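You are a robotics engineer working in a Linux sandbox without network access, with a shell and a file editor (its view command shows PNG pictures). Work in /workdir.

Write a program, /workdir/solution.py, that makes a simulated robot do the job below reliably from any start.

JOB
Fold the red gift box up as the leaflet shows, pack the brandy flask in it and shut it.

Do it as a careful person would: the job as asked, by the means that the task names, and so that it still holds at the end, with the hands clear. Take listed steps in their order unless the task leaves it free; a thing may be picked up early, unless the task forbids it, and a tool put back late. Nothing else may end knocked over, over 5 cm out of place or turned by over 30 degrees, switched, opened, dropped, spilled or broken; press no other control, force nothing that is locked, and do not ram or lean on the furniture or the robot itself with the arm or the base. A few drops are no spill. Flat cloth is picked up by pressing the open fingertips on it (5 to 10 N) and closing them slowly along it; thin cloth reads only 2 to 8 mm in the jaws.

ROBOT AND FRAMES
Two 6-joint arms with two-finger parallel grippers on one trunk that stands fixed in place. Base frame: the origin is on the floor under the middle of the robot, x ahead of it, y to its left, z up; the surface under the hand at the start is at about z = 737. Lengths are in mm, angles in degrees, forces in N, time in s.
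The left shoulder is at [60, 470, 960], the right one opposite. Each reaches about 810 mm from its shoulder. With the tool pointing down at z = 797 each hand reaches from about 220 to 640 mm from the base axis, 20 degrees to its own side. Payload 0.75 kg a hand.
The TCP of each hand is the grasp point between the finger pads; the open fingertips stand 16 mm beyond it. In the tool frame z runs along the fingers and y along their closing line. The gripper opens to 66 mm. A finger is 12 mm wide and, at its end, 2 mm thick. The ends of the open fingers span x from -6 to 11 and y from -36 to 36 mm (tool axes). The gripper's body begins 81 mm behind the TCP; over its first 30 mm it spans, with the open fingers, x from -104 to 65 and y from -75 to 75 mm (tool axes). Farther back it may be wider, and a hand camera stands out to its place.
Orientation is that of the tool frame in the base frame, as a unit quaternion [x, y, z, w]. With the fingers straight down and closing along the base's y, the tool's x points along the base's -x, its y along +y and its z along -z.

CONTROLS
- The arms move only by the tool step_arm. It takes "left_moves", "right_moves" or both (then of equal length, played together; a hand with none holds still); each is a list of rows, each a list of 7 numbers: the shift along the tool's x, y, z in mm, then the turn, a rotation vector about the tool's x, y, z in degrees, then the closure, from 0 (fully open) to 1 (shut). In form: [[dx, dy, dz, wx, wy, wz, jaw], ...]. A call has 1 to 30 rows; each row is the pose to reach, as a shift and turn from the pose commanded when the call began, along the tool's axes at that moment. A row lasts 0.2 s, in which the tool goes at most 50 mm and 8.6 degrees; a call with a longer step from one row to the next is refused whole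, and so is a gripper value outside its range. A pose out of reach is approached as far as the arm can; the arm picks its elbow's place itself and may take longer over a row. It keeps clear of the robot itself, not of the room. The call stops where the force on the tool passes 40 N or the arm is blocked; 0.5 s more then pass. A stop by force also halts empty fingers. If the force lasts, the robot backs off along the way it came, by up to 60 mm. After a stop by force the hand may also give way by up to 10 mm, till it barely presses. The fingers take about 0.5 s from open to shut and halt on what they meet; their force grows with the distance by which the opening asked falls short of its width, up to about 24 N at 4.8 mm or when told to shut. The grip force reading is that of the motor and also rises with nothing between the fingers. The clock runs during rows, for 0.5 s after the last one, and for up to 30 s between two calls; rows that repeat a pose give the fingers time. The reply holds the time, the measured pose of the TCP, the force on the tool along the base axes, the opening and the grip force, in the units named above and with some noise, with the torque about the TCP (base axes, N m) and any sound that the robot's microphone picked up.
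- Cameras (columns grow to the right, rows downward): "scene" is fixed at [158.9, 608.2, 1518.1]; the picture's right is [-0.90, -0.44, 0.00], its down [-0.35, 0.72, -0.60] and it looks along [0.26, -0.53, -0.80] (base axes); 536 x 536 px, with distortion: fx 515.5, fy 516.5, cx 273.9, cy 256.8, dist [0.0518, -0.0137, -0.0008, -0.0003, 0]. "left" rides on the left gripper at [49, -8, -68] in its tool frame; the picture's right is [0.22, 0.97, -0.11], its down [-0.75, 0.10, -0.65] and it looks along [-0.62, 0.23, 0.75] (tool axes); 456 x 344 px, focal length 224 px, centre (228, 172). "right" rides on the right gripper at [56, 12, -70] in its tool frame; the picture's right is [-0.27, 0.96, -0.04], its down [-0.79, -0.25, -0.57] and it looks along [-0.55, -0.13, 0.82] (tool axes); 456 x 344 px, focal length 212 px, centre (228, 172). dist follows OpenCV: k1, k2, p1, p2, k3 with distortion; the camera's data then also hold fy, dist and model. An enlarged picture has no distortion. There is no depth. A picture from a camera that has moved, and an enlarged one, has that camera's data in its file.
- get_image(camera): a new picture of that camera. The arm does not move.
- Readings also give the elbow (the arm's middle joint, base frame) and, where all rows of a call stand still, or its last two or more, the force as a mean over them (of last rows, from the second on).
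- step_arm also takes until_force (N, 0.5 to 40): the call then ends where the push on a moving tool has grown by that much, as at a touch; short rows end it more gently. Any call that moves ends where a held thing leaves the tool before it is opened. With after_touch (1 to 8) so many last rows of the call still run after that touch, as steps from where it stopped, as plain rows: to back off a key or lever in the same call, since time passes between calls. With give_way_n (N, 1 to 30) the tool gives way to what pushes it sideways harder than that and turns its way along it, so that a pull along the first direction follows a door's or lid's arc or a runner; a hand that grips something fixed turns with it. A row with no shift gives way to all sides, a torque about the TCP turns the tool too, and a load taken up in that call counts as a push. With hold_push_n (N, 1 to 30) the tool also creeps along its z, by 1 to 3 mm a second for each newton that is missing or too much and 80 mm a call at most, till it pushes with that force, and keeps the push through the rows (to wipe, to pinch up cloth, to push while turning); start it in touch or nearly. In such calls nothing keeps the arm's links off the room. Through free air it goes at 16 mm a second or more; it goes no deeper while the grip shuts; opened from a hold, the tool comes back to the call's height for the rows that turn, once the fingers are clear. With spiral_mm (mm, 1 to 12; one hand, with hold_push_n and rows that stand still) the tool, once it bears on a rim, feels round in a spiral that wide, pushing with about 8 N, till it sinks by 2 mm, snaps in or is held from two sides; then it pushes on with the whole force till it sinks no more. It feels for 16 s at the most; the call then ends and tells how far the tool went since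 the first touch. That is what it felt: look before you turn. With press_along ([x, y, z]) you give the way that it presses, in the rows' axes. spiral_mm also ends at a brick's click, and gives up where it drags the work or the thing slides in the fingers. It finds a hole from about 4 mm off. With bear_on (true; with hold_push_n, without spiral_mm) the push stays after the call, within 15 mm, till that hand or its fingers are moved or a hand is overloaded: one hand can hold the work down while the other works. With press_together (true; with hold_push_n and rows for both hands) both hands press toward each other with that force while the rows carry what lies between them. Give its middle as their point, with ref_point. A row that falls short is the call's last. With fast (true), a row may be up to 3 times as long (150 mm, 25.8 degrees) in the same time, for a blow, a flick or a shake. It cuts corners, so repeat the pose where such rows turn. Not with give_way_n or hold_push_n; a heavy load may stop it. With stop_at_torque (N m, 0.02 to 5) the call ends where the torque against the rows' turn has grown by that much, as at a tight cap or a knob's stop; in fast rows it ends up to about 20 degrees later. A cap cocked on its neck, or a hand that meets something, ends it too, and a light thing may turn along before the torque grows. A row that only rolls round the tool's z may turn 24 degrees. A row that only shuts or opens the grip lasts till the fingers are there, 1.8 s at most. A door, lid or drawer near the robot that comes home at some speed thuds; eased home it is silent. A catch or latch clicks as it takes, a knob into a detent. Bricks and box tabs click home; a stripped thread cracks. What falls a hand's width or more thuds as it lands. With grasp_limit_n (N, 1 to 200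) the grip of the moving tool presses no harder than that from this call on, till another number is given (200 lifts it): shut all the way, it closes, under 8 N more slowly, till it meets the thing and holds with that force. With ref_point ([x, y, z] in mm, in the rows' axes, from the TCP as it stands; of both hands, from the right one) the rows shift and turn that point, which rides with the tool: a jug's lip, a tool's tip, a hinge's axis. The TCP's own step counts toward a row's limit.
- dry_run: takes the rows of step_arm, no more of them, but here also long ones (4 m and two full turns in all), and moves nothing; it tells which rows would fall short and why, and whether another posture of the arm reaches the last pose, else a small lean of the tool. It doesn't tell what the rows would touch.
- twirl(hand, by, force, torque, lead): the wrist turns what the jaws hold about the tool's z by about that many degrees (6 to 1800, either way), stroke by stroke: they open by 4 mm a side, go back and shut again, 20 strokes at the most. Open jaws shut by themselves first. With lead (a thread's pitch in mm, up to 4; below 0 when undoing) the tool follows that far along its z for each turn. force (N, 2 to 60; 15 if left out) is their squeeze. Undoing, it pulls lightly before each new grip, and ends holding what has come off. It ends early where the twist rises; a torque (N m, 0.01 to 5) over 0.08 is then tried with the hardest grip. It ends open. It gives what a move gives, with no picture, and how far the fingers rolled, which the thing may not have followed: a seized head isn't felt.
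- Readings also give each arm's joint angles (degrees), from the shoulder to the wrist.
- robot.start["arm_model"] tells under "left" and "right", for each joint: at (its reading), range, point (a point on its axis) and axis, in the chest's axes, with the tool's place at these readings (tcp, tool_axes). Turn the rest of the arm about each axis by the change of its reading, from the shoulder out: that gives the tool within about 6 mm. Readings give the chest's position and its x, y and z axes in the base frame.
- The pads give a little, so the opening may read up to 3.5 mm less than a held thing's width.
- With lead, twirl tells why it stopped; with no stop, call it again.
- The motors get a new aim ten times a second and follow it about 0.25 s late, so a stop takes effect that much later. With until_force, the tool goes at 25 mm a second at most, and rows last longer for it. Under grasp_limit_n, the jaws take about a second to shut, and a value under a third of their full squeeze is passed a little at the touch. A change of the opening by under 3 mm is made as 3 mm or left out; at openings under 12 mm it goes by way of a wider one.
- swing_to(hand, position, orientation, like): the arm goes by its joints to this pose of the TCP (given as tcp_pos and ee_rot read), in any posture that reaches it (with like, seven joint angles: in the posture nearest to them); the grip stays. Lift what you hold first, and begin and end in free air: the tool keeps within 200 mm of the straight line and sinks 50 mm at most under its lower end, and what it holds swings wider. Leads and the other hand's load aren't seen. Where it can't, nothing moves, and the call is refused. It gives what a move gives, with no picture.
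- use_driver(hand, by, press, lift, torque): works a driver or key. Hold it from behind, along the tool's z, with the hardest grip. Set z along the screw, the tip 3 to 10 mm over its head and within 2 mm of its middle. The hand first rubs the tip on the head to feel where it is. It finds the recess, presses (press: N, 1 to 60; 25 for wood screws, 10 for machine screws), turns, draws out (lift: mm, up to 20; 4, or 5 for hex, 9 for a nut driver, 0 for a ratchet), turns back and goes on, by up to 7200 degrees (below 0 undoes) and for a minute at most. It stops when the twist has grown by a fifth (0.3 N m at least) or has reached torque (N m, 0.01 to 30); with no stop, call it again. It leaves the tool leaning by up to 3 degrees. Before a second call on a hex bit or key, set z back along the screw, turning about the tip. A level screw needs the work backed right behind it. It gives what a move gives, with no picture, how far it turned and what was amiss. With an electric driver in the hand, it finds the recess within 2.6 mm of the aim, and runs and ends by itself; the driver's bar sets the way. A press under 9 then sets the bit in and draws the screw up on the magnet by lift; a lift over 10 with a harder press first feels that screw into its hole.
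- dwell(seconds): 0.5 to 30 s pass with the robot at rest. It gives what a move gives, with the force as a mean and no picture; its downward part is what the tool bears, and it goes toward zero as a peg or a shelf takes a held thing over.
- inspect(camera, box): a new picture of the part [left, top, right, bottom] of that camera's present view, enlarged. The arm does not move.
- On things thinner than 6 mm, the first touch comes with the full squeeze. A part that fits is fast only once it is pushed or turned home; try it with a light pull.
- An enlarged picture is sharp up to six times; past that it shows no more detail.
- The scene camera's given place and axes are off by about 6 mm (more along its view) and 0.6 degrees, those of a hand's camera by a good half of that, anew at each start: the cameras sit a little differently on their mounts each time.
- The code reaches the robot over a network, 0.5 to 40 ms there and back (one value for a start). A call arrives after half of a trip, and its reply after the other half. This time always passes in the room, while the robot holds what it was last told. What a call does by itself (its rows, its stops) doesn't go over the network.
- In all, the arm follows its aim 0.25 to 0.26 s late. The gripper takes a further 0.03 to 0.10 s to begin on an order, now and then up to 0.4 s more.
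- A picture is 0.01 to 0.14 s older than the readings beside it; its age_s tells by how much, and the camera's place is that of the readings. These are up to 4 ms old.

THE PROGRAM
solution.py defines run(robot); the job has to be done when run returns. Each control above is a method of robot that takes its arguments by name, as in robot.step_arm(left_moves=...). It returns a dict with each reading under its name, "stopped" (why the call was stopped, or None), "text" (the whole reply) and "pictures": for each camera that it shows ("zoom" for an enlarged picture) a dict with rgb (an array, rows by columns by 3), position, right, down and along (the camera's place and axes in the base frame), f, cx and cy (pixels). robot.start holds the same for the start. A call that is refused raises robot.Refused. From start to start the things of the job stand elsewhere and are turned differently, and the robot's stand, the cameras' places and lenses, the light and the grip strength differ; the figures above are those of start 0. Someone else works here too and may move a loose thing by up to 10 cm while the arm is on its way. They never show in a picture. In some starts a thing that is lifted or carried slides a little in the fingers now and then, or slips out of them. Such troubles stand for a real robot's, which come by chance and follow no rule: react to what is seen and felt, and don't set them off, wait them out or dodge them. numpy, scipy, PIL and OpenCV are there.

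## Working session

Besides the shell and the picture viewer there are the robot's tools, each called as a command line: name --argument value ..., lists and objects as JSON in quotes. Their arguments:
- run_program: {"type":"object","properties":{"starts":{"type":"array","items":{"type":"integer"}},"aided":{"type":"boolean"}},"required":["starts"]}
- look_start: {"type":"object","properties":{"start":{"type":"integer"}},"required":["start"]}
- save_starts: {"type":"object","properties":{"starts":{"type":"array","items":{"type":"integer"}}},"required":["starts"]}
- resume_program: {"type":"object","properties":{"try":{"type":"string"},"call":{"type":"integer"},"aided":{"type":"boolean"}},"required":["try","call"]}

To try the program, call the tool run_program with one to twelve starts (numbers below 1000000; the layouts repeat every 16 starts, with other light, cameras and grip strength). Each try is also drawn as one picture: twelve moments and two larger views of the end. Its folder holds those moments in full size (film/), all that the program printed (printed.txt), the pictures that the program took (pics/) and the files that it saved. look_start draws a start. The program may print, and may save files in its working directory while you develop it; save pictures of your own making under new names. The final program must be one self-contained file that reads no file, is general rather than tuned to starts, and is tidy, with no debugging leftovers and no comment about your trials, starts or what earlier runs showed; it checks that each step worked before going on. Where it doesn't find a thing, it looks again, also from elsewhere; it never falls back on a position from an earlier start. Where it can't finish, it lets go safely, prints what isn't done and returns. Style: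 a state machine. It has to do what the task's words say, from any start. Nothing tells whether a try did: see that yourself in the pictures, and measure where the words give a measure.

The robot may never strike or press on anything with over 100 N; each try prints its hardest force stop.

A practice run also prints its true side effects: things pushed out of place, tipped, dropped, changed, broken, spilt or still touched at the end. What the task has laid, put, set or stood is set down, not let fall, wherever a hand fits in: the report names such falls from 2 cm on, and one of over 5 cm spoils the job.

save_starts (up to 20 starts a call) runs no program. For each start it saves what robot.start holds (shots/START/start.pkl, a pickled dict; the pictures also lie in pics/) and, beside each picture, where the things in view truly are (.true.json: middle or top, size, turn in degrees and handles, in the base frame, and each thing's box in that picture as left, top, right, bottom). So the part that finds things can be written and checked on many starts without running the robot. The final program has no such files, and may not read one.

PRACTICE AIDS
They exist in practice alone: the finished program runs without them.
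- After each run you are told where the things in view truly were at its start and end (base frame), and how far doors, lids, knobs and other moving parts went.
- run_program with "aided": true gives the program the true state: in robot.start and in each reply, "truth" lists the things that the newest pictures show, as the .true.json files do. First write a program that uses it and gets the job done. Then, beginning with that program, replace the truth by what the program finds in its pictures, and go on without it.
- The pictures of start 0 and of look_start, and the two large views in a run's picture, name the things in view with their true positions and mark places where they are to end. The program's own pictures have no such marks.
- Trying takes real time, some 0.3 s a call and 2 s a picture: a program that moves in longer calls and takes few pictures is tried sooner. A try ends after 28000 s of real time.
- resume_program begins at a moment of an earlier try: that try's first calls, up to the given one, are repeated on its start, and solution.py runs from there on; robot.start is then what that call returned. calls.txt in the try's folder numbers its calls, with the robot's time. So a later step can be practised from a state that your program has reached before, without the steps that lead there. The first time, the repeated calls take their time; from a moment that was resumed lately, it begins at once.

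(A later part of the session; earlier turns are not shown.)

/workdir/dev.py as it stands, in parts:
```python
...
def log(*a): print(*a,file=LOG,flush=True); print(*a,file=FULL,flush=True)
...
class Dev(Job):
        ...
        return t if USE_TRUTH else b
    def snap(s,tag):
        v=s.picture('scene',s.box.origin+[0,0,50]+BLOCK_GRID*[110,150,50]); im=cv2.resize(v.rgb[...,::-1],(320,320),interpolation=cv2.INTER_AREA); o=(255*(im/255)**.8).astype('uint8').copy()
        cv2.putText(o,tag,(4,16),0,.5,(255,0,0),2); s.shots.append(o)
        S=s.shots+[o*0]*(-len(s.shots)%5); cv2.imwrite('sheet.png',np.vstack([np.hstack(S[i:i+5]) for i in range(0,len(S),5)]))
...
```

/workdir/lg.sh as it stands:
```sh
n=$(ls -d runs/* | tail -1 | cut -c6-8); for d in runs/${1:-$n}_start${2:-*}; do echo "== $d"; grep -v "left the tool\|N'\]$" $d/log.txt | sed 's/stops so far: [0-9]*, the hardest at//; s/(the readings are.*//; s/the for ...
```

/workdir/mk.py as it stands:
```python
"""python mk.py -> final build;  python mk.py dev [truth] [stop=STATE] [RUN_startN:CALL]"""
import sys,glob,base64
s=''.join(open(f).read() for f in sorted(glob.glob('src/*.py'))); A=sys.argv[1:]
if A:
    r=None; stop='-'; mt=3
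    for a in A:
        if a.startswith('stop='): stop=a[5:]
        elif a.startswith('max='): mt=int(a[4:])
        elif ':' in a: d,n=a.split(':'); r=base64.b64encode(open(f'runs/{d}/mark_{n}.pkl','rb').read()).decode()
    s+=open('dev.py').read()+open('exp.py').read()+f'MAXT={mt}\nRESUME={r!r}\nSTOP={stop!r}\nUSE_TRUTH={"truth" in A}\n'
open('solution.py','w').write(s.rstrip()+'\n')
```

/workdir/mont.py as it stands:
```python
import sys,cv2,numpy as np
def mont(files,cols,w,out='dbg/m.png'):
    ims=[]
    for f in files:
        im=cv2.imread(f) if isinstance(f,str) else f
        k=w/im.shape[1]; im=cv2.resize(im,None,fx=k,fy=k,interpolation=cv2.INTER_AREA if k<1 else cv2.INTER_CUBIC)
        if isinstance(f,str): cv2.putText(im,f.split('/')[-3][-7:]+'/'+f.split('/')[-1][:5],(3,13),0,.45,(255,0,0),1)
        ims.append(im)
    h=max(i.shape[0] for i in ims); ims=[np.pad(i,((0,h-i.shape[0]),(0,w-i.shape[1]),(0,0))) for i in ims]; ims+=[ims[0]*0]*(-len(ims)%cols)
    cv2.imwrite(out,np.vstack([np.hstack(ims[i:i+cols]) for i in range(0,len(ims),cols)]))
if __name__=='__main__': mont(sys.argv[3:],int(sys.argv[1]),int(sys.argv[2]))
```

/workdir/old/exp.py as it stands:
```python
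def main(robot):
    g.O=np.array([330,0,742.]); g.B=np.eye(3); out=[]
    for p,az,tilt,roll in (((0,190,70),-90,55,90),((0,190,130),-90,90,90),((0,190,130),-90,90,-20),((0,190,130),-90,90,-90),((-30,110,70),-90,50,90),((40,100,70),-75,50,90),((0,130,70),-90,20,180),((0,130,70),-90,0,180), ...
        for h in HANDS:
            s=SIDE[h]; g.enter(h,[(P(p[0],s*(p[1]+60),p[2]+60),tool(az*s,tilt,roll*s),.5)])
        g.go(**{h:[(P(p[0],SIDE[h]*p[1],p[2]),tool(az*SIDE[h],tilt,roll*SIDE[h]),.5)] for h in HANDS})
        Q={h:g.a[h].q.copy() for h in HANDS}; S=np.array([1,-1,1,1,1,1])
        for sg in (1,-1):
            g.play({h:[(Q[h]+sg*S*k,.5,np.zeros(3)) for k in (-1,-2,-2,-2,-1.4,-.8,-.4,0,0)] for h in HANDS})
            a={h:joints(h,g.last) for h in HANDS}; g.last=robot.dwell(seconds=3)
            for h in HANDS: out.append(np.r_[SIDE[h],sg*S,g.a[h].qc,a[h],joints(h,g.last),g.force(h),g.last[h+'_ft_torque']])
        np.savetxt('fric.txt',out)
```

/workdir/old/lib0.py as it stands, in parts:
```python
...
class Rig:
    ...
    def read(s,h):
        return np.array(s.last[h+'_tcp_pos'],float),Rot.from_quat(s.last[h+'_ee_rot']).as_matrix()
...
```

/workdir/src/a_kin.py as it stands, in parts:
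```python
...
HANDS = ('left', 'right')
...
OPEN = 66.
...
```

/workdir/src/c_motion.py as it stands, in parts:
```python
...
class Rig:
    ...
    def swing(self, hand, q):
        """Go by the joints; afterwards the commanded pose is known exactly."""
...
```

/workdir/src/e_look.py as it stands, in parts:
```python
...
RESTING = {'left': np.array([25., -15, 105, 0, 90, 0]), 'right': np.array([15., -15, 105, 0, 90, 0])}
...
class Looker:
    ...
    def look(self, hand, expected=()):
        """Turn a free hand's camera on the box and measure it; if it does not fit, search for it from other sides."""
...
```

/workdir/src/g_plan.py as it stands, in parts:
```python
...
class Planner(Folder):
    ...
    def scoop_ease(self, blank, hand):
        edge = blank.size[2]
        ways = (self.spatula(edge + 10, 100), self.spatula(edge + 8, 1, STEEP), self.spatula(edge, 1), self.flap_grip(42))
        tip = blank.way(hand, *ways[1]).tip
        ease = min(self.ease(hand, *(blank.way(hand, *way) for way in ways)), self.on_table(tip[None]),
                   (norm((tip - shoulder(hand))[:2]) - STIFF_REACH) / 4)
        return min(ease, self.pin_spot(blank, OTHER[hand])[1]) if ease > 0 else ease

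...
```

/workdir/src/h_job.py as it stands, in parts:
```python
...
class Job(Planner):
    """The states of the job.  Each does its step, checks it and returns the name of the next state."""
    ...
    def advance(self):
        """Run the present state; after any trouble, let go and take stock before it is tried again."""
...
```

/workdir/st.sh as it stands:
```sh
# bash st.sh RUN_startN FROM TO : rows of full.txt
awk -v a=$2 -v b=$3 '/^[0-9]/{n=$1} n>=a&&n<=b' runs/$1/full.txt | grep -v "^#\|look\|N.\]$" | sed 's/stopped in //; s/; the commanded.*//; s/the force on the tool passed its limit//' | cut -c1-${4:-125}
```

run_program --starts '[226,227,229]' --aided true

```text
start 226: the program ran to its end; ended at 852 s after 370 calls; force stops 0; side effects: gift box front is still touched; picture: runs/088_start226/film.png
truly, at the start (base frame, mm): red gift box middle [344.0, 239.0, 746.0], turned -71.0 degrees; brandy flask middle [519.0, -239.0, 757.0], turned -21.0 degrees; red gift box inside top [348.0, 240.0, 748.0], turned -71.0 degrees; red gift box back wall middle [423.0, 265.0, 746.0], turned to -0.0 degrees (shut 90.0, open 0.0); red gift box lid middle [499.0, 291.0, 746.0], turned to -0.0 degrees (shut 90.0, open 0.0); red gift box left lid wing middle [470.0, 383.0, 746.0], turned to 0.0 degrees (shut 90.0, open 0.0); red gift box left back ear middle [386.0, 368.0, 746.0], turned to 0.0 degrees (shut 90.0, open 0.0); red gift box tuck flap middle [572.0, 315.0, 746.0], turned to -0.0 degrees (shut 90.0, open 0.0); red gift box left outer wall middle [307.0, 349.0, 746.0], turned to -0.0 degrees (shut 90.0, open 0.0); red gift box right lid wing middle [531.0, 199.0, 746.0], turned to 0.0 degrees (shut 90.0, open 0.0);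 red gift box left wall top middle [298.0, 378.0, 746.0], turned to -0.0 degrees (shut 90.0, open 0.0); red gift box right back ear middle [456.0, 161.0, 746.0], turned to 0.0 degrees (shut 90.0, open 0.0); red gift box left inner wall middle [288.0, 406.0, 746.0], turned to -0.0 degrees (shut 90.0, open 0.0); red gift box right outer wall middle [381.0, 129.0, 746.0], turned to -0.0 degrees (shut 90.0, open 0.0); red gift box front wall middle [266.0, 213.0, 746.0], turned to 0.0 degrees (shut 90.0, open 0.0); red gift box left front ear middle [233.0, 317.0, 746.0], turned to -0.0 degrees (shut 90.0, open 0.0)
truly, at the end (base frame, mm): red gift box middle [351.0, 14.0, 746.0], turned -90.0 degrees; brandy flask middle [518.0, -345.0, 757.0], turned 76.0 degrees; red gift box inside top [356.0, 14.0, 748.0], turned -90.0 degrees; red gift box front wall middle [296.0, 14.0, 773.0], turned to 90.7 degrees (shut 90.0, open 0.0); red gift box right front ear middle [320.0, -71.0, 772.0], turned to 89.5 degrees (shut 90.0, open 0.0); red gift box right inner wall middle [351.0, -68.0, 775.0], turned to 96.9 degrees (shut 90.0, open 0.0); red gift box right wall top middle [351.0, -72.0, 801.0], turned to 82.2 degrees (shut 90.0, open 0.0); red gift box right outer wall middle [351.0, -75.0, 774.0], turned to 89.5 degrees (shut 90.0, open 0.0); red gift box left lid wing middle [401.0, 111.0, 855.0], turned to 0.0 degrees (shut 90.0, open 0.0); red gift box back wall middle [407.0, 14.0, 774.0], turned to 89.2 degrees (shut 90.0, open 0.0); red gift box left wall top middle [351.0, 100.0, 800.0], turned to 91.8 degrees (shut 90.0, open 0.0); red gift box left front ear middle [320.0, 100.0, 772.0], turned to 89.5 degrees (shut 90.0, open 0.0); red gift box lid middle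 [401.0, 14.0, 854.0], turned to 7.1 degrees (shut 90.0, open 0.0); red gift box left inner wall middle [351.0, 96.0, 774.0], turned to 87.5 degrees (shut 90.0, open 0.0); red gift box right lid wing middle [401.0, -83.0, 855.0], turned to 0.6 degrees (shut 90.0, open 0.0); red gift box left outer wall middle [351.0, 103.0, 774.0], turned to 89.5 degrees (shut 90.0, open 0.0)
truly, parts that move: red gift box back wall turns from 90 (shut) to 0 (open) degrees: -0 at the start, -0.2 to 137 on the way, 89.2 at the end; red gift box lid turns from 90 (shut) to 0 (open) degrees: -0 at the start, -0 to 7.5 on the way, 7.1 at the end; red gift box left lid wing turns from 90 (shut) to 0 (open) degrees: 0 at the start, 0 to 0 on the way, 0 at the end; red gift box left back ear turns from 90 (shut) to 0 (open) degrees: 0 at the start, -3.5 to 146.1 on the way, 89.5 at the end; red gift box tuck flap turns from 90 (shut) to 0 (open) degrees: -0 at the start, -0 to 1.4 on the way, 0.5 at the end; red gift box left outer wall turns from 90 (shut) to 0 (open) degrees: -0 at the start, -7.2 to 90.4 on the way, 89.5 at the end; red gift box right lid wing turns from 90 (shut) to 0 (open) degrees: 0 at the start, 0 to 2 on the way, 0.6 at the end; red gift box left wall top turns from 90 (shut) to 0 (open) degrees: -0 at the start, -1.1 to 131 on the way, 91.8 at the end

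start 227: the program ran to its end; ended at 873 s after 380 calls; force stops 0; side effects: gift box front is still touched; picture: runs/088_start227/film.png
truly, at the start (base frame, mm): red gift box middle [276.0, 203.0, 743.0], turned -75.0 degrees; brandy flask middle [449.0, 6.0, 754.0], turned 12.0 degrees; red gift box inside top [280.0, 204.0, 745.0], turned -75.0 degrees; red gift box left back ear middle [323.0, 328.0, 743.0], turned to 0.0 degrees (shut 90.0, open 0.0); red gift box left lid wing middle [405.0, 339.0, 743.0], turned to 0.0 degrees (shut 90.0, open 0.0); red gift box left wall top middle [237.0, 343.0, 743.0], turned to -0.0 degrees (shut 90.0, open 0.0); red gift box left inner wall middle [230.0, 372.0, 743.0], turned to -0.0 degrees (shut 90.0, open 0.0); red gift box left outer wall middle [245.0, 314.0, 743.0], turned to -0.0 degrees (shut 90.0, open 0.0); red gift box back wall middle [354.0, 225.0, 743.0], turned to -0.0 degrees (shut 90.0, open 0.0); red gift box lid middle [429.0, 246.0, 743.0], turned to -0.0 degrees (shut 90.0, open 0.0); red gift box tuck flap middle [502.0, 265.0, 743.0], turned to -0.0 degrees (shut 90.0, open 0.0); red gift box front wall middle [199.0, 182.0, 743.0], turned to 0.0 degrees (shut 90.0, open 0.0); red gift box right lid wing middle [456.0, 153.0, 743.0], turned to 0.0 degrees (shut 90.0, open 0.0); red gift box right back ear middle [381.0, 120.0, 743.0], turned to 0.0 degrees (shut 90.0, open 0.0); red gift box right outer wall middle [306.0, 92.0, 743.0], turned to -0.0 degrees (shut 90.0, open 0.0); red gift box right wall top middle [314.0, 63.0, 743.0], turned to -0.0 degrees (shut 90.0, open 0.0)
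truly, at the end (base frame, mm): red gift box middle [351.0, 20.0, 743.0], turned -89.0 degrees; brandy flask middle [580.0, -246.0, 754.0], turned -6.0 degrees; red gift box front wall middle [297.0, 19.0, 770.0], turned to 90.5 degrees (shut 90.0, open 0.0); red gift box right front ear middle [322.0, -65.0, 768.0], turned to 89.5 degrees (shut 90.0, open 0.0); red gift box right inner wall middle [352.0, -61.0, 771.0], turned to 90.7 degrees (shut 90.0, open 0.0); red gift box right wall top middle [352.0, -65.0, 797.0], turned to 88.5 degrees (shut 90.0, open 0.0); red gift box right outer wall middle [352.0, -68.0, 770.0], turned to 89.5 degrees (shut 90.0, open 0.0); red gift box right back ear middle [383.0, -64.0, 769.0], turned to 89.4 degrees (shut 90.0, open 0.0); red gift box left lid wing middle [397.0, 117.0, 850.0], turned to 1.0 degrees (shut 90.0, open 0.0); red gift box back wall middle [405.0, 21.0, 770.0], turned to 89.3 degrees (shut 90.0, open 0.0); red gift box lid middle [399.0, 21.0, 849.0], turned to 6.9 degrees (shut 90.0, open 0.0); red gift box left front ear middle [319.0, 104.0, 768.0], turned to 89.5 degrees (shut 90.0, open 0.0); red gift box left wall top middle [349.0, 105.0, 797.0], turned to 91.0 degrees (shut 90.0, open 0.0); red gift box right lid wing middle [401.0, -75.0, 850.0], turned to 0.2 degrees (shut 90.0, open 0.0); red gift box left inner wall middle [349.0, 101.0, 771.0], turned to 88.2 degrees (shut 90.0, open 0.0); red gift box left outer wall middle [349.0, 108.0, 770.0], turned to 89.5 degrees (shut 90.0, open 0.0)
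truly, parts that move: red gift box left back ear turns from 90 (shut) to 0 (open) degrees: 0 at the start, -3.5 to 152.2 on the way, 89.4 at the end; red gift box left lid wing turns from 90 (shut) to 0 (open) degrees: 0 at the start, 0 to 1.4 on the way, 1 at the end; red gift box left wall top turns from 90 (shut) to 0 (open) degrees: -0 at the start, -2.1 to 132 on the way, 91 at the end; red gift box left inner wall turns from 90 (shut) to 0 (open) degrees: -0 at the start, -0.8 to 93 on the way, 88.2 at the end; red gift box left outer wall turns from 90 (shut) to 0 (open) degrees: -0 at the start, -3.8 to 90.4 on the way, 89.5 at the end; red gift box back wall turns from 90 (shut) to 0 (open) degrees: -0 at the start, -0.2 to 137 on the way, 89.3 at the end; red gift box lid turns from 90 (shut) to 0 (open) degrees: -0 at the start, -0 to 7.1 on the way, 6.9 at the end; red gift box tuck flap turns from 90 (shut) to 0 (open) degrees: -0 at the start, -0 to 1.4 on the way, 1 at the end

start 229: the program ran to its end; ended at 905 s after 399 calls; force stops 0; side effects: gift box front is still touched; picture: runs/088_start229/film.png
truly, at the start (base frame, mm): red gift box middle [345.0, 131.0, 749.0], turned -54.0 degrees; brandy flask middle [611.0, -40.0, 760.0], turned -65.0 degrees; red gift box inside top [348.0, 133.0, 751.0], turned -54.0 degrees; red gift box left lid wing middle [407.0, 293.0, 749.0], turned to 0.0 degrees (shut 90.0, open 0.0); red gift box left back ear middle [339.0, 261.0, 749.0], turned to 0.0 degrees (shut 90.0, open 0.0); red gift box tuck flap middle [517.0, 257.0, 749.0], turned to -0.0 degrees (shut 90.0, open 0.0); red gift box lid middle [462.0, 217.0, 749.0], turned to -0.0 degrees (shut 90.0,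 open 0.0); leaflet middle [680.0, 387.0, 880.0], turned -75.0 degrees; red gift box back wall middle [404.0, 175.0, 749.0], turned to -0.0 degrees (shut 90.0, open 0.0); red gift box left wall top middle [263.0, 242.0, 749.0], turned to 0.0 degrees (shut 90.0, open 0.0); red gift box left inner wall middle [248.0, 263.0, 749.0], turned to 0.0 degrees (shut 90.0, open 0.0); red gift box left outer wall middle [278.0, 222.0, 749.0], turned to -0.0 degrees (shut 90.0, open 0.0); red gift box right lid wing middle [518.0, 142.0, 749.0], turned to 0.0 degrees (shut 90.0, open 0.0); red gift box left front ear middle [223.0, 176.0, 749.0], turned to -0.0 degrees (shut 90.0, open 0.0); red gift box right back ear middle [467.0, 87.0, 749.0], turned to 0.0 degrees (shut 90.0, open 0.0); red gift box front wall middle [286.0, 88.0, 749.0], turned to 0.0 degrees (shut 90.0, open 0.0)
truly, at the end (base frame, mm): red gift box middle [355.0, 18.0, 749.0], turned -90.0 degrees; brandy flask middle [543.0, -251.0, 760.0], turned 24.0 degrees; red gift box inside top [359.0, 18.0, 751.0], turned -90.0 degrees; red gift box front wall middle [304.0, 18.0, 771.0], turned to 90.7 degrees (shut 90.0, open 0.0); red gift box right front ear middle [326.0, -68.0, 770.0], turned to 89.4 degrees (shut 90.0, open 0.0); red gift box right inner wall middle [355.0, -65.0, 772.0], turned to 87.8 degrees (shut 90.0, open 0.0); red gift box right outer wall middle [355.0, -72.0, 772.0], turned to 89.3 degrees (shut 90.0, open 0.0); red gift box right wall top middle [355.0, -69.0, 794.0], turned to 91.3 degrees (shut 90.0, open 0.0); red gift box right back ear middle [384.0, -68.0, 771.0], turned to 89.4 degrees (shut 90.0, open 0.0); red gift box back wall middle [406.0, 18.0, 772.0], turned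 to 89.6 degrees (shut 90.0, open 0.0); red gift box left lid wing middle [407.0, 112.0, 844.0], turned to 0.0 degrees (shut 90.0, open 0.0); red gift box left wall top middle [355.0, 105.0, 794.0], turned to 95.2 degrees (shut 90.0, open 0.0); red gift box lid middle [407.0, 18.0, 843.0], turned to -0.3 degrees (shut 90.0, open 0.0); red gift box right lid wing middle [406.0, -76.0, 844.0], turned to 1.3 degrees (shut 90.0, open 0.0); red gift box left front ear middle [326.0, 105.0, 770.0], turned to 89.4 degrees (shut 90.0, open 0.0); red gift box left inner wall middle [355.0, 101.0, 772.0], turned to 83.9 degrees (shut 90.0, open 0.0)
truly, parts that move: red gift box left lid wing turns from 90 (shut) to 0 (open) degrees: 0 at the start, 0 to 0 on the way, 0 at the end; red gift box left back ear turns from 90 (shut) to 0 (open) degrees: 0 at the start, -5.1 to 151.5 on the way, 89.4 at the end; red gift box tuck flap turns from 90 (shut) to 0 (open) degrees: -0 at the start, -0 to 1.5 on the way, 1.3 at the end; red gift box lid turns from 90 (shut) to 0 (open) degrees: -0 at the start, -0.3 to 0.8 on the way, -0.3 at the end; red gift box back wall turns from 90 (shut) to 0 (open) degrees: -0 at the start, -0 to 137.9 on the way, 89.6 at the end; red gift box left wall top turns from 90 (shut) to 0 (open) degrees: 0 at the start, 0 to 140.3 on the way, 95.2 at the end; red gift box left inner wall turns from 90 (shut) to 0 (open) degrees: 0 at the start, -2.5 to 109.8 on the way, 83.9 at the end; red gift box left outer wall turns from 90 (shut) to 0 (open) degrees: -0 at the start, -8.7 to 90.5 on the way, 89.3 at the end
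```

```bash
cd /workdir && bash lg.sh
```

```text
== runs/088_start226
#0 things; box [349. 241. 744.] 19 [178. 110.  54.] flask (array([ 525., -235.]), -20) leaf [665. 185.] -7 edge 215
#69 table; #89 table; #90 blank;    look0 NO FIT
#106 blank;    look3 err [241  10] [2. 0. 0.] li:-11/6 lo:11/1
#144 walls;    look4 err [203  11] [3. 0. 0.] lo:10/1 li:-10/5
#187 ears;    look8 err [191   8] [3. 1. 0.]
#223 ears;    look11 err [179   6] [3. 1. 0.]
   look12 err [186   8] [3. 1. 0.]
   look13 err [201   6] [ 3.  2. -0.]
#263 walls;    look14 err [225   6] [3. 2. 1.]
  TEXT 296 ['heard: click']
#310 walls;    look16 err [223   4] [3. 1. 1.] lbe:81/86
  TEXT 350 ['heard: click']
#370 tuck; 
== runs/088_start227
#0 things; box [281. 199. 742.] 15 [176. 106.  54.] flask (array([452.,   0.]), 10) leaf [625. 205.] 5 edge 210
#74 table; #92 table; #93 blank;    look0 NO FIT
#109 blank;    look2 err [112  15] [-0.  1. -1.] ro:-4/0
#150 walls; #195 ears; #231 ears; #271 walls;   TEXT 300 ['heard: click']
#320 walls;   TEXT 361 ['heard: click']
#380 tuck; 
== runs/088_start229
#0 things; box [341. 129. 747.] 36 [180. 101.  45.] flask (array([608., -42.]), -70) leaf [585. 365.] 15 edge 240
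#80 table; #99 table; #119 table; #120 blank;    look0 NO FIT
#137 blank;    look3 err [173   2] [-1.  1. -0.] li:10/1
#180 walls;    look4 err [159   3] [-1.  0.  0.] li:10/1
#222 ears; #259 ears;    look13 err [140   3] [-1.  1.  0.] lfe:93/89
#299 walls;    look14 err [159   6] [-1.  1. -0.] lfe:94/89
  TEXT 323 ['heard: click']
   look15 err [122   6] [0. 1. 0.] lfe:95/89
#339 walls;    look16 err [192   3] [ 0.  1. -0.] lfe:95/89
  TEXT 379 ['heard: click']
#399 tuck; 
```

```bash
cd /workdir && P=runs/087_start227/pics; ls $P | grep png | awk -F_ '$1>110' | tr '\n' ' ' | sed 's/.png//g'; python mont.py 7 200 $(ls $P/*.png | awk -F/ '{split($4,a,"_"); if (a[1]>125) print}' | head -n 35); grep -n "inspect\|get_image" runs/087_start227/calls.txt | awk '{print $1}' | cut -d: -f1 | awk '$1>85' | tr '\n' ' '
```

```text
116_zoom 117_zoom 118_left 119_zoom 123_zoom 124_zoom 133_zoom 134_zoom 213_zoom 214_zoom 215_left 216_zoom 219_zoom 220_zoom 228_zoom 229_zoom 271_zoom 272_zoom 281_zoom 282_zoom 290_zoom 291_zoom 300_zoom 301_zoom 310_zoom 311_zoom 320_zoom 321_zoom 330_zoom 331_zoom 96 97 98 99 102 103 110 111 182 183 184 185 188 189 196 197 235 236 244 245 253 254 262 263 271 272 280 281 289 290 
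```

View /workdir/dbg/m.png

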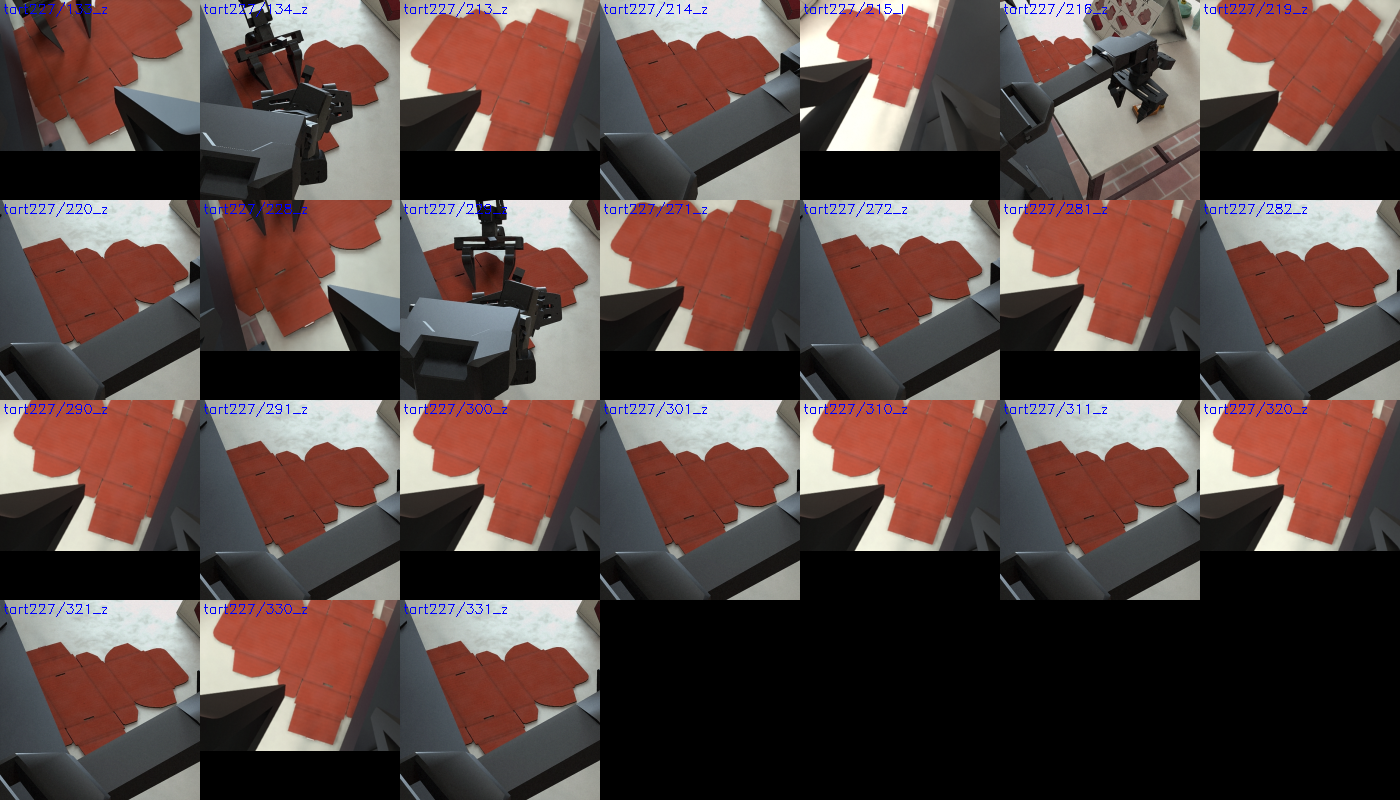

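```bash
cd /workdir && python - <<'E'
s=open('mk.py').read()
s=s.replace("s=''.join(open(f).read() for f in sorted(glob.glob('src/*.py'))); A=sys.argv[1:]","A=sys.argv[1:]; D=([a[4:] for a in A if a.startswith('src=')]+['src'])[0]; s=''.join(open(f).read() for f in sorted(glob.glob(D+'/*.py')))")
s=s.replace("f'MAXT={mt}","f'SNAP={\"snap\" in A}\\nMAXT={mt}")
open('mk.py','w').write(s)
s=open('dev.py').read()
s=s.replace("    def snap(s,tag):\n","    def snap(s,tag):\n        if not SNAP: return\n")
open('dev.py','w').write(s)
E
python mk.py dev src=old/src_087 max=3 "stop=fold the tuck"; tail -n 5 solution.py
```

```text
SNAP=False
MAXT=3
RESUME=None
STOP='fold the tuck'
USE_TRUTH=False
```

run_program --starts '[226,227]' --aided true

```text
start 226: the program ran to its end; ended at 847 s after 360 calls; force stops 0; side effects: gift box front is still touched; picture: runs/089_start226/film.png
truly, at the start (base frame, mm): red gift box middle [344.0, 239.0, 746.0], turned -71.0 degrees; brandy flask middle [519.0, -239.0, 757.0], turned -21.0 degrees; red gift box inside top [348.0, 240.0, 748.0], turned -71.0 degrees; red gift box back wall middle [423.0, 265.0, 746.0], turned to -0.0 degrees (shut 90.0, open 0.0); red gift box lid middle [499.0, 291.0, 746.0], turned to -0.0 degrees (shut 90.0, open 0.0); red gift box left lid wing middle [470.0, 383.0, 746.0], turned to 0.0 degrees (shut 90.0, open 0.0); red gift box left back ear middle [386.0, 368.0, 746.0], turned to 0.0 degrees (shut 90.0, open 0.0); red gift box tuck flap middle [572.0, 315.0, 746.0], turned to -0.0 degrees (shut 90.0, open 0.0); red gift box left outer wall middle [307.0, 349.0, 746.0], turned to -0.0 degrees (shut 90.0, open 0.0); red gift box right lid wing middle [531.0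, 199.0, 746.0], turned to 0.0 degrees (shut 90.0, open 0.0); red gift box left wall top middle [298.0, 378.0, 746.0], turned to -0.0 degrees (shut 90.0, open 0.0); red gift box right back ear middle [456.0, 161.0, 746.0], turned to 0.0 degrees (shut 90.0, open 0.0); red gift box left inner wall middle [288.0, 406.0, 746.0], turned to -0.0 degrees (shut 90.0, open 0.0); red gift box right outer wall middle [381.0, 129.0, 746.0], turned to -0.0 degrees (shut 90.0, open 0.0); red gift box front wall middle [266.0, 213.0, 746.0], turned to 0.0 degrees (shut 90.0, open 0.0); red gift box left front ear middle [233.0, 317.0, 746.0], turned to -0.0 degrees (shut 90.0, open 0.0)
truly, at the end (base frame, mm): red gift box middle [352.0, 15.0, 746.0], turned -90.0 degrees; brandy flask middle [512.0, -351.0, 757.0], turned 75.0 degrees; red gift box inside top [356.0, 15.0, 748.0], turned -90.0 degrees; red gift box front wall middle [296.0, 14.0, 773.0], turned to 90.5 degrees (shut 90.0, open 0.0); red gift box right front ear middle [321.0, -71.0, 772.0], turned to 89.5 degrees (shut 90.0, open 0.0); red gift box right inner wall middle [352.0, -67.0, 775.0], turned to 96.4 degrees (shut 90.0, open 0.0); red gift box right wall top middle [352.0, -71.0, 801.0], turned to 82.8 degrees (shut 90.0, open 0.0); red gift box right outer wall middle [352.0, -74.0, 774.0], turned to 89.5 degrees (shut 90.0, open 0.0); red gift box left lid wing middle [401.0, 112.0, 855.0], turned to -1.0 degrees (shut 90.0, open 0.0); red gift box back wall middle [407.0, 15.0, 774.0], turned to 89.2 degrees (shut 90.0, open 0.0); red gift box left wall top middle [351.0, 100.0, 800.0], turned to 94.3 degrees (shut 90.0, open 0.0); red gift box left front ear middle [319.0, 100.0, 772.0], turned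 to 89.5 degrees (shut 90.0, open 0.0); red gift box lid middle [401.0, 15.0, 854.0], turned to 7.7 degrees (shut 90.0, open 0.0); red gift box left inner wall middle [351.0, 96.0, 774.0], turned to 84.9 degrees (shut 90.0, open 0.0); red gift box right lid wing middle [401.0, -82.0, 855.0], turned to 1.2 degrees (shut 90.0, open 0.0); red gift box left outer wall middle [351.0, 103.0, 774.0], turned to 89.5 degrees (shut 90.0, open 0.0)
truly, parts that move: red gift box back wall turns from 90 (shut) to 0 (open) degrees: -0 at the start, -0.3 to 136.9 on the way, 89.2 at the end; red gift box lid turns from 90 (shut) to 0 (open) degrees: -0 at the start, -0 to 11.1 on the way, 7.7 at the end; red gift box left lid wing turns from 90 (shut) to 0 (open) degrees: 0 at the start, -1.1 to 0 on the way, -1 at the end; red gift box left back ear turns from 90 (shut) to 0 (open) degrees: 0 at the start, -3.4 to 152.2 on the way, 89.5 at the end; red gift box tuck flap turns from 90 (shut) to 0 (open) degrees: -0 at the start, -0.5 to 1.4 on the way, -0.5 at the end; red gift box left outer wall turns from 90 (shut) to 0 (open) degrees: -0 at the start, -9.5 to 90.4 on the way, 89.5 at the end; red gift box right lid wing turns from 90 (shut) to 0 (open) degrees: 0 at the start, 0 to 2 on the way, 1.2 at the end; red gift box left wall top turns from 90 (shut) to 0 (open) degrees: -0 at the start, -0.5 to 136.4 on the way, 94.3 at the end

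start 227: the program ran to its end; ended at 889 s after 366 calls; force stops 0; side effects: gift box front is still touched; picture: runs/089_start227/film.png
truly, at the start (base frame, mm): red gift box middle [276.0, 203.0, 743.0], turned -75.0 degrees; brandy flask middle [449.0, 6.0, 754.0], turned 12.0 degrees; red gift box inside top [280.0, 204.0, 745.0], turned -75.0 degrees; red gift box left back ear middle [323.0, 328.0, 743.0], turned to 0.0 degrees (shut 90.0, open 0.0); red gift box left lid wing middle [405.0, 339.0, 743.0], turned to 0.0 degrees (shut 90.0, open 0.0); red gift box left wall top middle [237.0, 343.0, 743.0], turned to -0.0 degrees (shut 90.0, open 0.0); red gift box left inner wall middle [230.0, 372.0, 743.0], turned to -0.0 degrees (shut 90.0, open 0.0); red gift box left outer wall middle [245.0, 314.0, 743.0], turned to -0.0 degrees (shut 90.0, open 0.0); red gift box back wall middle [354.0, 225.0, 743.0], turned to -0.0 degrees (shut 90.0, open 0.0); red gift box lid middle [429.0, 246.0, 743.0], turned to -0.0 degrees (shut 90.0, open 0.0); red gift box tuck flap middle [502.0, 265.0, 743.0], turned to -0.0 degrees (shut 90.0, open 0.0); red gift box front wall middle [199.0, 182.0, 743.0], turned to 0.0 degrees (shut 90.0, open 0.0); red gift box right lid wing middle [456.0, 153.0, 743.0], turned to 0.0 degrees (shut 90.0, open 0.0); red gift box right back ear middle [381.0, 120.0, 743.0], turned to 0.0 degrees (shut 90.0, open 0.0); red gift box right outer wall middle [306.0, 92.0, 743.0], turned to -0.0 degrees (shut 90.0, open 0.0); red gift box right wall top middle [314.0, 63.0, 743.0], turned to -0.0 degrees (shut 90.0, open 0.0)
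truly, at the end (base frame, mm): red gift box middle [352.0, 21.0, 743.0], turned -89.0 degrees; brandy flask middle [580.0, -244.0, 754.0], turned -4.0 degrees; red gift box front wall middle [299.0, 20.0, 770.0], turned to 90.6 degrees (shut 90.0, open 0.0); red gift box right front ear middle [323.0, -65.0, 768.0], turned to 89.5 degrees (shut 90.0, open 0.0); red gift box right inner wall middle [354.0, -61.0, 771.0], turned to 88.0 degrees (shut 90.0, open 0.0); red gift box right wall top middle [354.0, -64.0, 797.0], turned to 91.2 degrees (shut 90.0, open 0.0); red gift box right outer wall middle [354.0, -68.0, 770.0], turned to 89.5 degrees (shut 90.0, open 0.0); red gift box right back ear middle [384.0, -64.0, 769.0], turned to 89.4 degrees (shut 90.0, open 0.0); red gift box left lid wing middle [400.0, 118.0, 850.0], turned to 0.8 degrees (shut 90.0, open 0.0); red gift box back wall middle [406.0, 21.0, 770.0], turned to 89.3 degrees (shut 90.0, open 0.0); red gift box left front ear middle [321.0, 105.0, 768.0], turned to 89.5 degrees (shut 90.0, open 0.0); red gift box left wall top middle [351.0, 106.0, 797.0], turned to 92.1 degrees (shut 90.0, open 0.0); red gift box lid middle [402.0, 21.0, 849.0], turned to 6.0 degrees (shut 90.0, open 0.0); red gift box left inner wall middle [351.0, 102.0, 771.0], turned to 87.2 degrees (shut 90.0, open 0.0); red gift box right lid wing middle [403.0, -75.0, 850.0], turned to 0.0 degrees (shut 90.0, open 0.0); red gift box left outer wall middle [351.0, 109.0, 770.0], turned to 89.5 degrees (shut 90.0, open 0.0)
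truly, parts that move: red gift box left back ear turns from 90 (shut) to 0 (open) degrees: 0 at the start, -3.5 to 153.2 on the way, 89.4 at the end; red gift box left lid wing turns from 90 (shut) to 0 (open) degrees: 0 at the start, 0 to 1.4 on the way, 0.8 at the end; red gift box left wall top turns from 90 (shut) to 0 (open) degrees: -0 at the start, -2.1 to 132.8 on the way, 92.1 at the end; red gift box left inner wall turns from 90 (shut) to 0 (open) degrees: -0 at the start, -0.2 to 94.7 on the way, 87.2 at the end; red gift box left outer wall turns from 90 (shut) to 0 (open) degrees: -0 at the start, -4.3 to 90.4 on the way, 89.5 at the end; red gift box back wall turns from 90 (shut) to 0 (open) degrees: -0 at the start, -0 to 136.9 on the way, 89.3 at the end; red gift box lid turns from 90 (shut) to 0 (open) degrees: -0 at the start, -0 to 6.8 on the way, 6 at the end; red gift box tuck flap turns from 90 (shut) to 0 (open) degrees: -0 at the start, -0 to 1.4 on the way, 1.2 at the end
```

```bash
cd /workdir && bash lg.sh
```

```text
== runs/089_start226
#0 things; box [349. 241. 744.] 19 [178. 110.  54.] flask (array([ 525., -235.]), -20) leaf [665. 185.] -7 edge 220
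#68 table; #87 table; #87 blank;    look0 NO FIT
#102 blank;    look3 err [253  10] [3. 0. 0.] li:-6/5 lo:8/1
#140 walls;    look4 err [214  11] [3. 0. 0.] lo:7/1 li:-4/5
#181 ears; #216 ears; #255 walls;   TEXT 289 ['heard: click']
#302 walls;   TEXT 342 ['heard: click']
#360 tuck; 
== runs/089_start227
#0 things; box [280. 199. 741.] 15 [176. 106.  54.] flask (array([452.,   0.]), 10) leaf [625. 205.] 5 edge 210
#73 table; #90 table; #90 blank;    look0 NO FIT
#105 blank; #145 walls; #184 ears; #220 ears; #260 walls;   TEXT 289 ['heard: click']
#308 walls;   TEXT 349 ['heard: click']
#366 tuck; 
```

```bash
cd /workdir; awk 'NR>=86&&NR<=255{printf "%s:%.1f%s ", $1, $2-p, ($4=="step_arm"?"":substr($4,1,2))} {p=$2}' runs/087_start227/calls.txt; echo; echo; bash st.sh 089_start227 90 140 120
```

```text
86:1.4 87:1.3 88:2.2 89:4.1 90:3.1 91:1.7 92:3.4 93:2.8 94:6.1 95:1.1dw 96:0.0in 97:0.1in 98:0.8ge 99:0.0in 100:1.9 101:1.0dw 102:0.0in 103:0.1in 104:6.8 105:5.0 106:1.9 107:3.2 108:6.5 109:1.1dw 110:0.0in 111:0.1in 112:4.3 113:2.6 114:0.7 115:0.8 116:0.7 117:1.8 118:1.8 119:3.1 120:1.4 121:1.3 122:0.8 123:0.7 124:1.8 125:1.7 126:2.8 127:2.2 128:1.8 129:1.1 130:0.8 131:0.7 132:0.8 133:1.7 134:1.8 135:3.1 136:1.4 137:1.3 138:0.8 139:0.8 140:0.7 141:1.8 142:1.7 143:2.8 144:1.9 145:1.8 146:1.1 147:0.8 148:0.7 149:0.8 150:1.7 151:1.8 152:3.2 153:1.4 154:1.3 155:0.8 156:0.7 157:0.8 158:1.7 159:1.8 160:2.8 161:2.3 162:1.8 163:1.1 164:0.8 165:0.7 166:0.7 167:1.8 168:1.8 169:3.3 170:3.6 171:1.5 172:1.0 173:2.1 174:3.8 175:4.1 176:0.8 177:1.3 178:3.8 179:3.0 180:3.9 181:1.0dw 182:0.1in 183:0.0in 184:1.6ge 185:0.0in 186:2.2 187:1.0dw 188:0.1in 189:0.0in 190:5.9 191:3.0 192:1.9 193:3.2 194:6.5 195:1.1dw 196:0.0in 197:0.1in 198:3.7 199:2.5 200:0.8 201:0.7 202:0.8 203:1.7 204:1.8 205:3.2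 206:1.3 207:1.4 208:0.7 209:0.8 210:0.7 211:1.8 212:1.7 213:2.8 214:1.7 215:1.8 216:1.1 217:0.8 218:0.7 219:0.8 220:1.7 221:1.8 222:3.1 223:3.6 224:1.5 225:1.0 226:2.1 227:3.8 228:3.0 229:0.7 230:1.3 231:3.8 232:3.2 233:3.7 234:1.1dw 235:0.0in 236:0.0in 237:4.4 238:3.0 239:1.8 240:2.4 241:2.7 242:5.8 243:1.0dw 244:0.1in 245:0.0in 246:4.6 247:3.0 248:1.8 249:2.4 250:2.7 251:5.8 252:1.0dw 253:0.0in 254:0.1in 255:4.8 

91 nudge_blank+2 [0 0 0] t0 l 184,135,93 g0 F8
92 nudge_blank+3 [0 0 0] t0 l 185,136,14 g0 F3
93 nudge_blank+4 [ -7 -25 -8] t0 l 180,76,3 g0 F10
94 nudge_blank+5 [ -7 -25 -8] t0 l 182,100,91 g0 F5
106 press_down+2 [-0 -0 0] t0 l 25,49,105 g60 F3
107 press_down+3 [-0 -0 0] t0 l 24,0,18 g60 F8
108 press_down+4 [-0 -0 0] t0 l 25,-0,7 g60 F26
113 ready+1 [-0 0 0] t0 l 25,0,7 g60 F25 r 25,191,128 g66 F9
114 touch_flap+3 [-0 0 0] t0 l 25,0,7 g60 F24 r 25,179,20 g66 F10
115 touch_flap+4 [-0 0 0] t0 l 25,0,7 g60 F25 r 26,179,20 g66 F11
116 touch_flap+4 [-0 0 0] t0 l 25,0,7 g60 F24 r 26,178,19 g66 F3
117 touch_flap+4 [-0 0 0] t0 l 25,-0,7 g60 F25 r 24,180,18 g66 F4
118 touch_flap+5 [-0 0 0] t0 l 25,-0,7 g60 F24 r 25,177,11 g66 F7
119 touch_flap+8 [-0 0 0] t0 l 25,-0,7 g60 F24 r 22,168,11 g66 F16
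120 scoop+10 [-0 0 0] t0 l 25,0,7 g60 F25 r 22,177,28 g66 F16
121 scoop+14 [-0 0 0] t0 l 25,-0,7 g60 F25 r 21,178,24 g66 F7
122 touch_flap+3 [-0 0 0] t0 l 25,-0,7 g60 F25 r 23,180,19 g66 F12
123 touch_flap+4 [-0 0 0] t0 l 25,-0,7 g60 F25 r 24,180,18 g66 F12
124 touch_flap+4 [-0 0 0] t0 l 25,-0,7 g60 F24 r 24,180,18 g66 F11
125 touch_flap+5 [-0 0 0] t0 l 25,-0,7 g60 F24 r 25,177,12 g66 F12
126 touch_flap+8 [-0 0 0] t0 l 25,-0,7 g60 F25 r 26,170,12 g66 F19
127 scoop+17 ri=13 rt=12 [-0 0 0] t0 l 25,-0,7 g60 F26 r 25,163,35 g66 F13
128 scoop+20 rt=15 [-0 0 0] t0 l 25,-0,7 g60 F24 r 25,160,40 g66 F8
129 scoop+21 ri=0 rt=2 [-0 0 0] t0 l 25,-0,7 g60 F25 r 24,166,45 g66 F14
130 touch_flap+3 [-0 0 0] t0 l 25,-0,7 g60 F25 r 25,180,19 g66 F4
131 touch_flap+5 [-0 0 0] t0 l 25,-0,7 g60 F23 r 26,178,12 g66 F11
132 touch_flap+8 [-0 0 0] t0 l 25,-0,7 g60 F25 r 24,168,11 g66 F16
133 scoop+10 ro=3 [-0 0 0] t0 l 25,-0,7 g60 F26 r 10,167,28 g65 F7
134 pinch_flap+5 ri=6 ro=11 rt=8 [-0 -1 0] t0 l 25,-0,7 g60 F24 r 25,140,37 g66 F8
135 pinch_flap+6 ri=14 rt=14 [-0 -1 0] t0 l 25,-1,7 g60 F23 r 24,154,23 g2 F6
136 pinch+1 [-0 -1 0] t0 l 25,-1,7 g59 F22 r 24,154,23 g2 F6
137 withdraw+5 [ 1 -3 0] t0 l 25,-2,7 g60 F6 r 24,156,21 g2 F5
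138 take_flap+9 [ 1 -3 0] t0 l 25,49,107 g60 F8 r 24,156,21 g2 F5
140 slide_blank+1 [ 60 -179 -6] t0 r 47,338,25 g2 F11
```

```bash
cd /workdir && cat > exp_anchor.py <<'E'
def _first(s):
    Dev.advance=Job.advance
    for h in HANDS: s.rig.arms[h].gap=OPEN; s.rig.swing(h,RESTING[h])
    s.look('left'); log('box',s.box.origin,s.box.yaw,[(h,s.scoop_ease(s.box,h)) for h in HANDS]); Job.advance(s)
Dev.advance=_first
E
cp exp_anchor.py exp.py; python mk.py dev max=3 "stop=raise the long walls" 089_start227:105
```

```text
(no output)
```

resume_program --try "087_start227" --call 103 --aided true

```text
start 227: the program ran to its end; ended at 273 s after 46 calls; force stops 0; side effects: none; picture: runs/090_start227/film.png
truly, at the start (base frame, mm): red gift box middle [276.0, 203.0, 743.0], turned -75.0 degrees; brandy flask middle [449.0, 6.0, 754.0], turned 12.0 degrees; red gift box inside top [280.0, 204.0, 745.0], turned -75.0 degrees; red gift box left back ear middle [323.0, 328.0, 743.0], turned to 0.0 degrees (shut 90.0, open 0.0); red gift box left lid wing middle [405.0, 339.0, 743.0], turned to 0.0 degrees (shut 90.0, open 0.0); red gift box left wall top middle [237.0, 343.0, 743.0], turned to -0.0 degrees (shut 90.0, open 0.0); red gift box left inner wall middle [230.0, 372.0, 743.0], turned to -0.0 degrees (shut 90.0, open 0.0); red gift box left outer wall middle [245.0, 314.0, 743.0], turned to -0.0 degrees (shut 90.0, open 0.0); red gift box back wall middle [354.0, 225.0, 743.0], turned to -0.0 degrees (shut 90.0, open 0.0); red gift box lid middle [429.0, 246.0, 743.0], turned to -0.0 degrees (shut 90.0, open 0.0); red gift box tuck flap middle [502.0, 265.0, 743.0], turned to -0.0 degrees (shut 90.0, open 0.0); red gift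 box front wall middle [199.0, 182.0, 743.0], turned to 0.0 degrees (shut 90.0, open 0.0); red gift box right lid wing middle [456.0, 153.0, 743.0], turned to 0.0 degrees (shut 90.0, open 0.0); red gift box right back ear middle [381.0, 120.0, 743.0], turned to 0.0 degrees (shut 90.0, open 0.0); red gift box right outer wall middle [306.0, 92.0, 743.0], turned to -0.0 degrees (shut 90.0, open 0.0); red gift box right wall top middle [314.0, 63.0, 743.0], turned to -0.0 degrees (shut 90.0, open 0.0)
truly, at the end (base frame, mm): red gift box middle [331.0, 17.0, 743.0], turned -89.0 degrees; brandy flask middle [581.0, -243.0, 754.0], turned -5.0 degrees; red gift box inside top [336.0, 17.0, 745.0], turned -89.0 degrees; red gift box right inner wall middle [334.0, -156.0, 756.0], turned to 3.8 degrees (shut 90.0, open 0.0); red gift box right wall top middle [333.0, -128.0, 749.0], turned to 3.4 degrees (shut 90.0, open 0.0); red gift box right outer wall middle [333.0, -98.0, 746.0], turned to 5.8 degrees (shut 90.0, open 0.0); red gift box right front ear middle [254.0, -92.0, 743.0], turned to 0.0 degrees (shut 90.0, open 0.0); red gift box right back ear middle [412.0, -89.0, 743.0], turned to 0.0 degrees (shut 90.0, open 0.0); red gift box front wall middle [251.0, 16.0, 743.0], turned to 0.1 degrees (shut 90.0, open 0.0); red gift box right lid wing middle [493.0, -77.0, 743.0], turned to 0.0 degrees (shut 90.0, open 0.0); red gift box back wall middle [412.0, 18.0, 743.0], turned to -0.1 degrees (shut 90.0, open 0.0); red gift box lid middle [491.0, 19.0, 743.0], turned to 0.1 degrees (shut 90.0, open 0.0); red gift box left front ear middle [251.0, 124.0, 744.0], turned to 0.7 degrees (shut 90.0, open 0.0); red gift box left outer wall middle [330.0, 132.0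, 744.0], turned to 0.9 degrees (shut 90.0, open 0.0); red gift box tuck flap middle [566.0, 20.0, 743.0], turned to 0.0 degrees (shut 90.0, open 0.0); red gift box left back ear middle [409.0, 126.0, 744.0], turned to 0.6 degrees (shut 90.0, open 0.0)
truly, parts that move: red gift box left back ear turns from 90 (shut) to 0 (open) degrees: 0 at the start, 0 to 0.6 on the way, 0.6 at the end; red gift box left lid wing turns from 90 (shut) to 0 (open) degrees: 0 at the start, 0 to 0 on the way, 0 at the end; red gift box left wall top turns from 90 (shut) to 0 (open) degrees: -0 at the start, -0 to -0 on the way, -0 at the end; red gift box left inner wall turns from 90 (shut) to 0 (open) degrees: -0 at the start, -0 to -0 on the way, -0 at the end; red gift box left outer wall turns from 90 (shut) to 0 (open) degrees: -0 at the start, -0 to 0.9 on the way, 0.9 at the end; red gift box back wall turns from 90 (shut) to 0 (open) degrees: -0 at the start, -0.1 to -0 on the way, -0.1 at the end; red gift box lid turns from 90 (shut) to 0 (open) degrees: -0 at the start, -0 to 0.1 on the way, 0.1 at the end; red gift box tuck flap turns from 90 (shut) to 0 (open) degrees: -0 at the start, -0 to -0 on the way, 0 at the end
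```

```bash
cd /workdir && bash lg.sh; bash st.sh $(ls runs | tail -n 1) 105 200 120 | sed 's/ l 25.*F[0-9]* r/ r/' | grep -v "touch_flap+[34]"
```

```text
== runs/090_start227
#105 blank; box [274. 174. 741.] 6.639348349645144 [('left', np.float64(-2.965084371250846)), ('right', 18)]
#151 walls; 
112 press_down+2 [0 0 0] t0 l 23,50,105 g60 F7
113 press_down+3 [0 0 0] t0 l 24,-0,18 g60 F7
114 press_down+4 [ 0 -1 0] t0 l 25,-1,7 g60 F25
119 ready+1 [-0 0 0] t0 l 24,0,7 g60 F23 r 24,191,128 g66 F9
123 touch_flap+5 [-0 0 0] t0 l 24,0,7 g60 F27 r 25,178,10 g66 F11
124 touch_flap+8 [-0 0 0] t0 l 24,0,7 g60 F27 r 22,167,12 g66 F16
125 scoop+10 [-0 0 0] t0 l 24,0,7 g60 F28 r 23,177,28 g66 F17
126 scoop+14 [-0 0 0] t0 l 24,-0,7 g60 F27 r 23,179,24 g66 F6
129 touch_flap+5 [-0 0 0] t0 l 24,-0,7 g60 F27 r 26,177,12 g65 F10
130 touch_flap+8 [-0 0 0] t0 l 24,-0,7 g60 F27 r 22,168,12 g66 F13
131 scoop+17 ri=13 ro=10 rt=15 [-0 0 0] t0 l 24,-0,7 g60 F27 r 18,150,41 g66 F7
132 scoop+20 [-0 0 0] t0 l 24,-0,7 g60 F26 r 18,149,41 g66 F6
133 scoop+21 ri=1 ro=0 rt=2 [-0 0 0] t0 l 24,-0,7 g60 F26 r 24,168,46 g66 F15
137 touch_flap+5 [-0 0 0] t0 l 24,-0,7 g60 F26 r 25,176,12 g65 F9
138 touch_flap+8 [-0 0 0] t0 l 24,-0,7 g60 F26 r 22,167,12 g66 F16
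139 scoop+10 [-0 0 0] t0 l 24,-0,7 g60 F27 r 10,167,28 g65 F8
140 pinch_flap+5 ri=6 ro=12 rt=8 [-0 0 0] t0 l 24,-0,7 g60 F26 r 25,139,38 g66 F7
141 pinch_flap+6 ri=13 rt=13 [-0 -1 0] t0 l 24,-1,7 g60 F24 r 24,153,24 g2 F7
142 pinch+1 [-0 -1 0] t0 l 24,-1,7 g60 F24 r 24,154,24 g2 F6
143 withdraw+5 [-0 -3 0] t0 l 22,-2,7 g60 F5 r 23,155,23 g2 F4
144 take_flap+9 [-0 -3 0] t0 l 24,48,106 g60 F9 r 23,155,23 g2 F4
146 slide_blank+1 [ 60 -178 -6] t0 r 45,338,25 g2 F10
147 slide_blank+3 ri=4 ro=6 rt=3 [-0 12 1] t0 r 23,204,101 g66 F6
```

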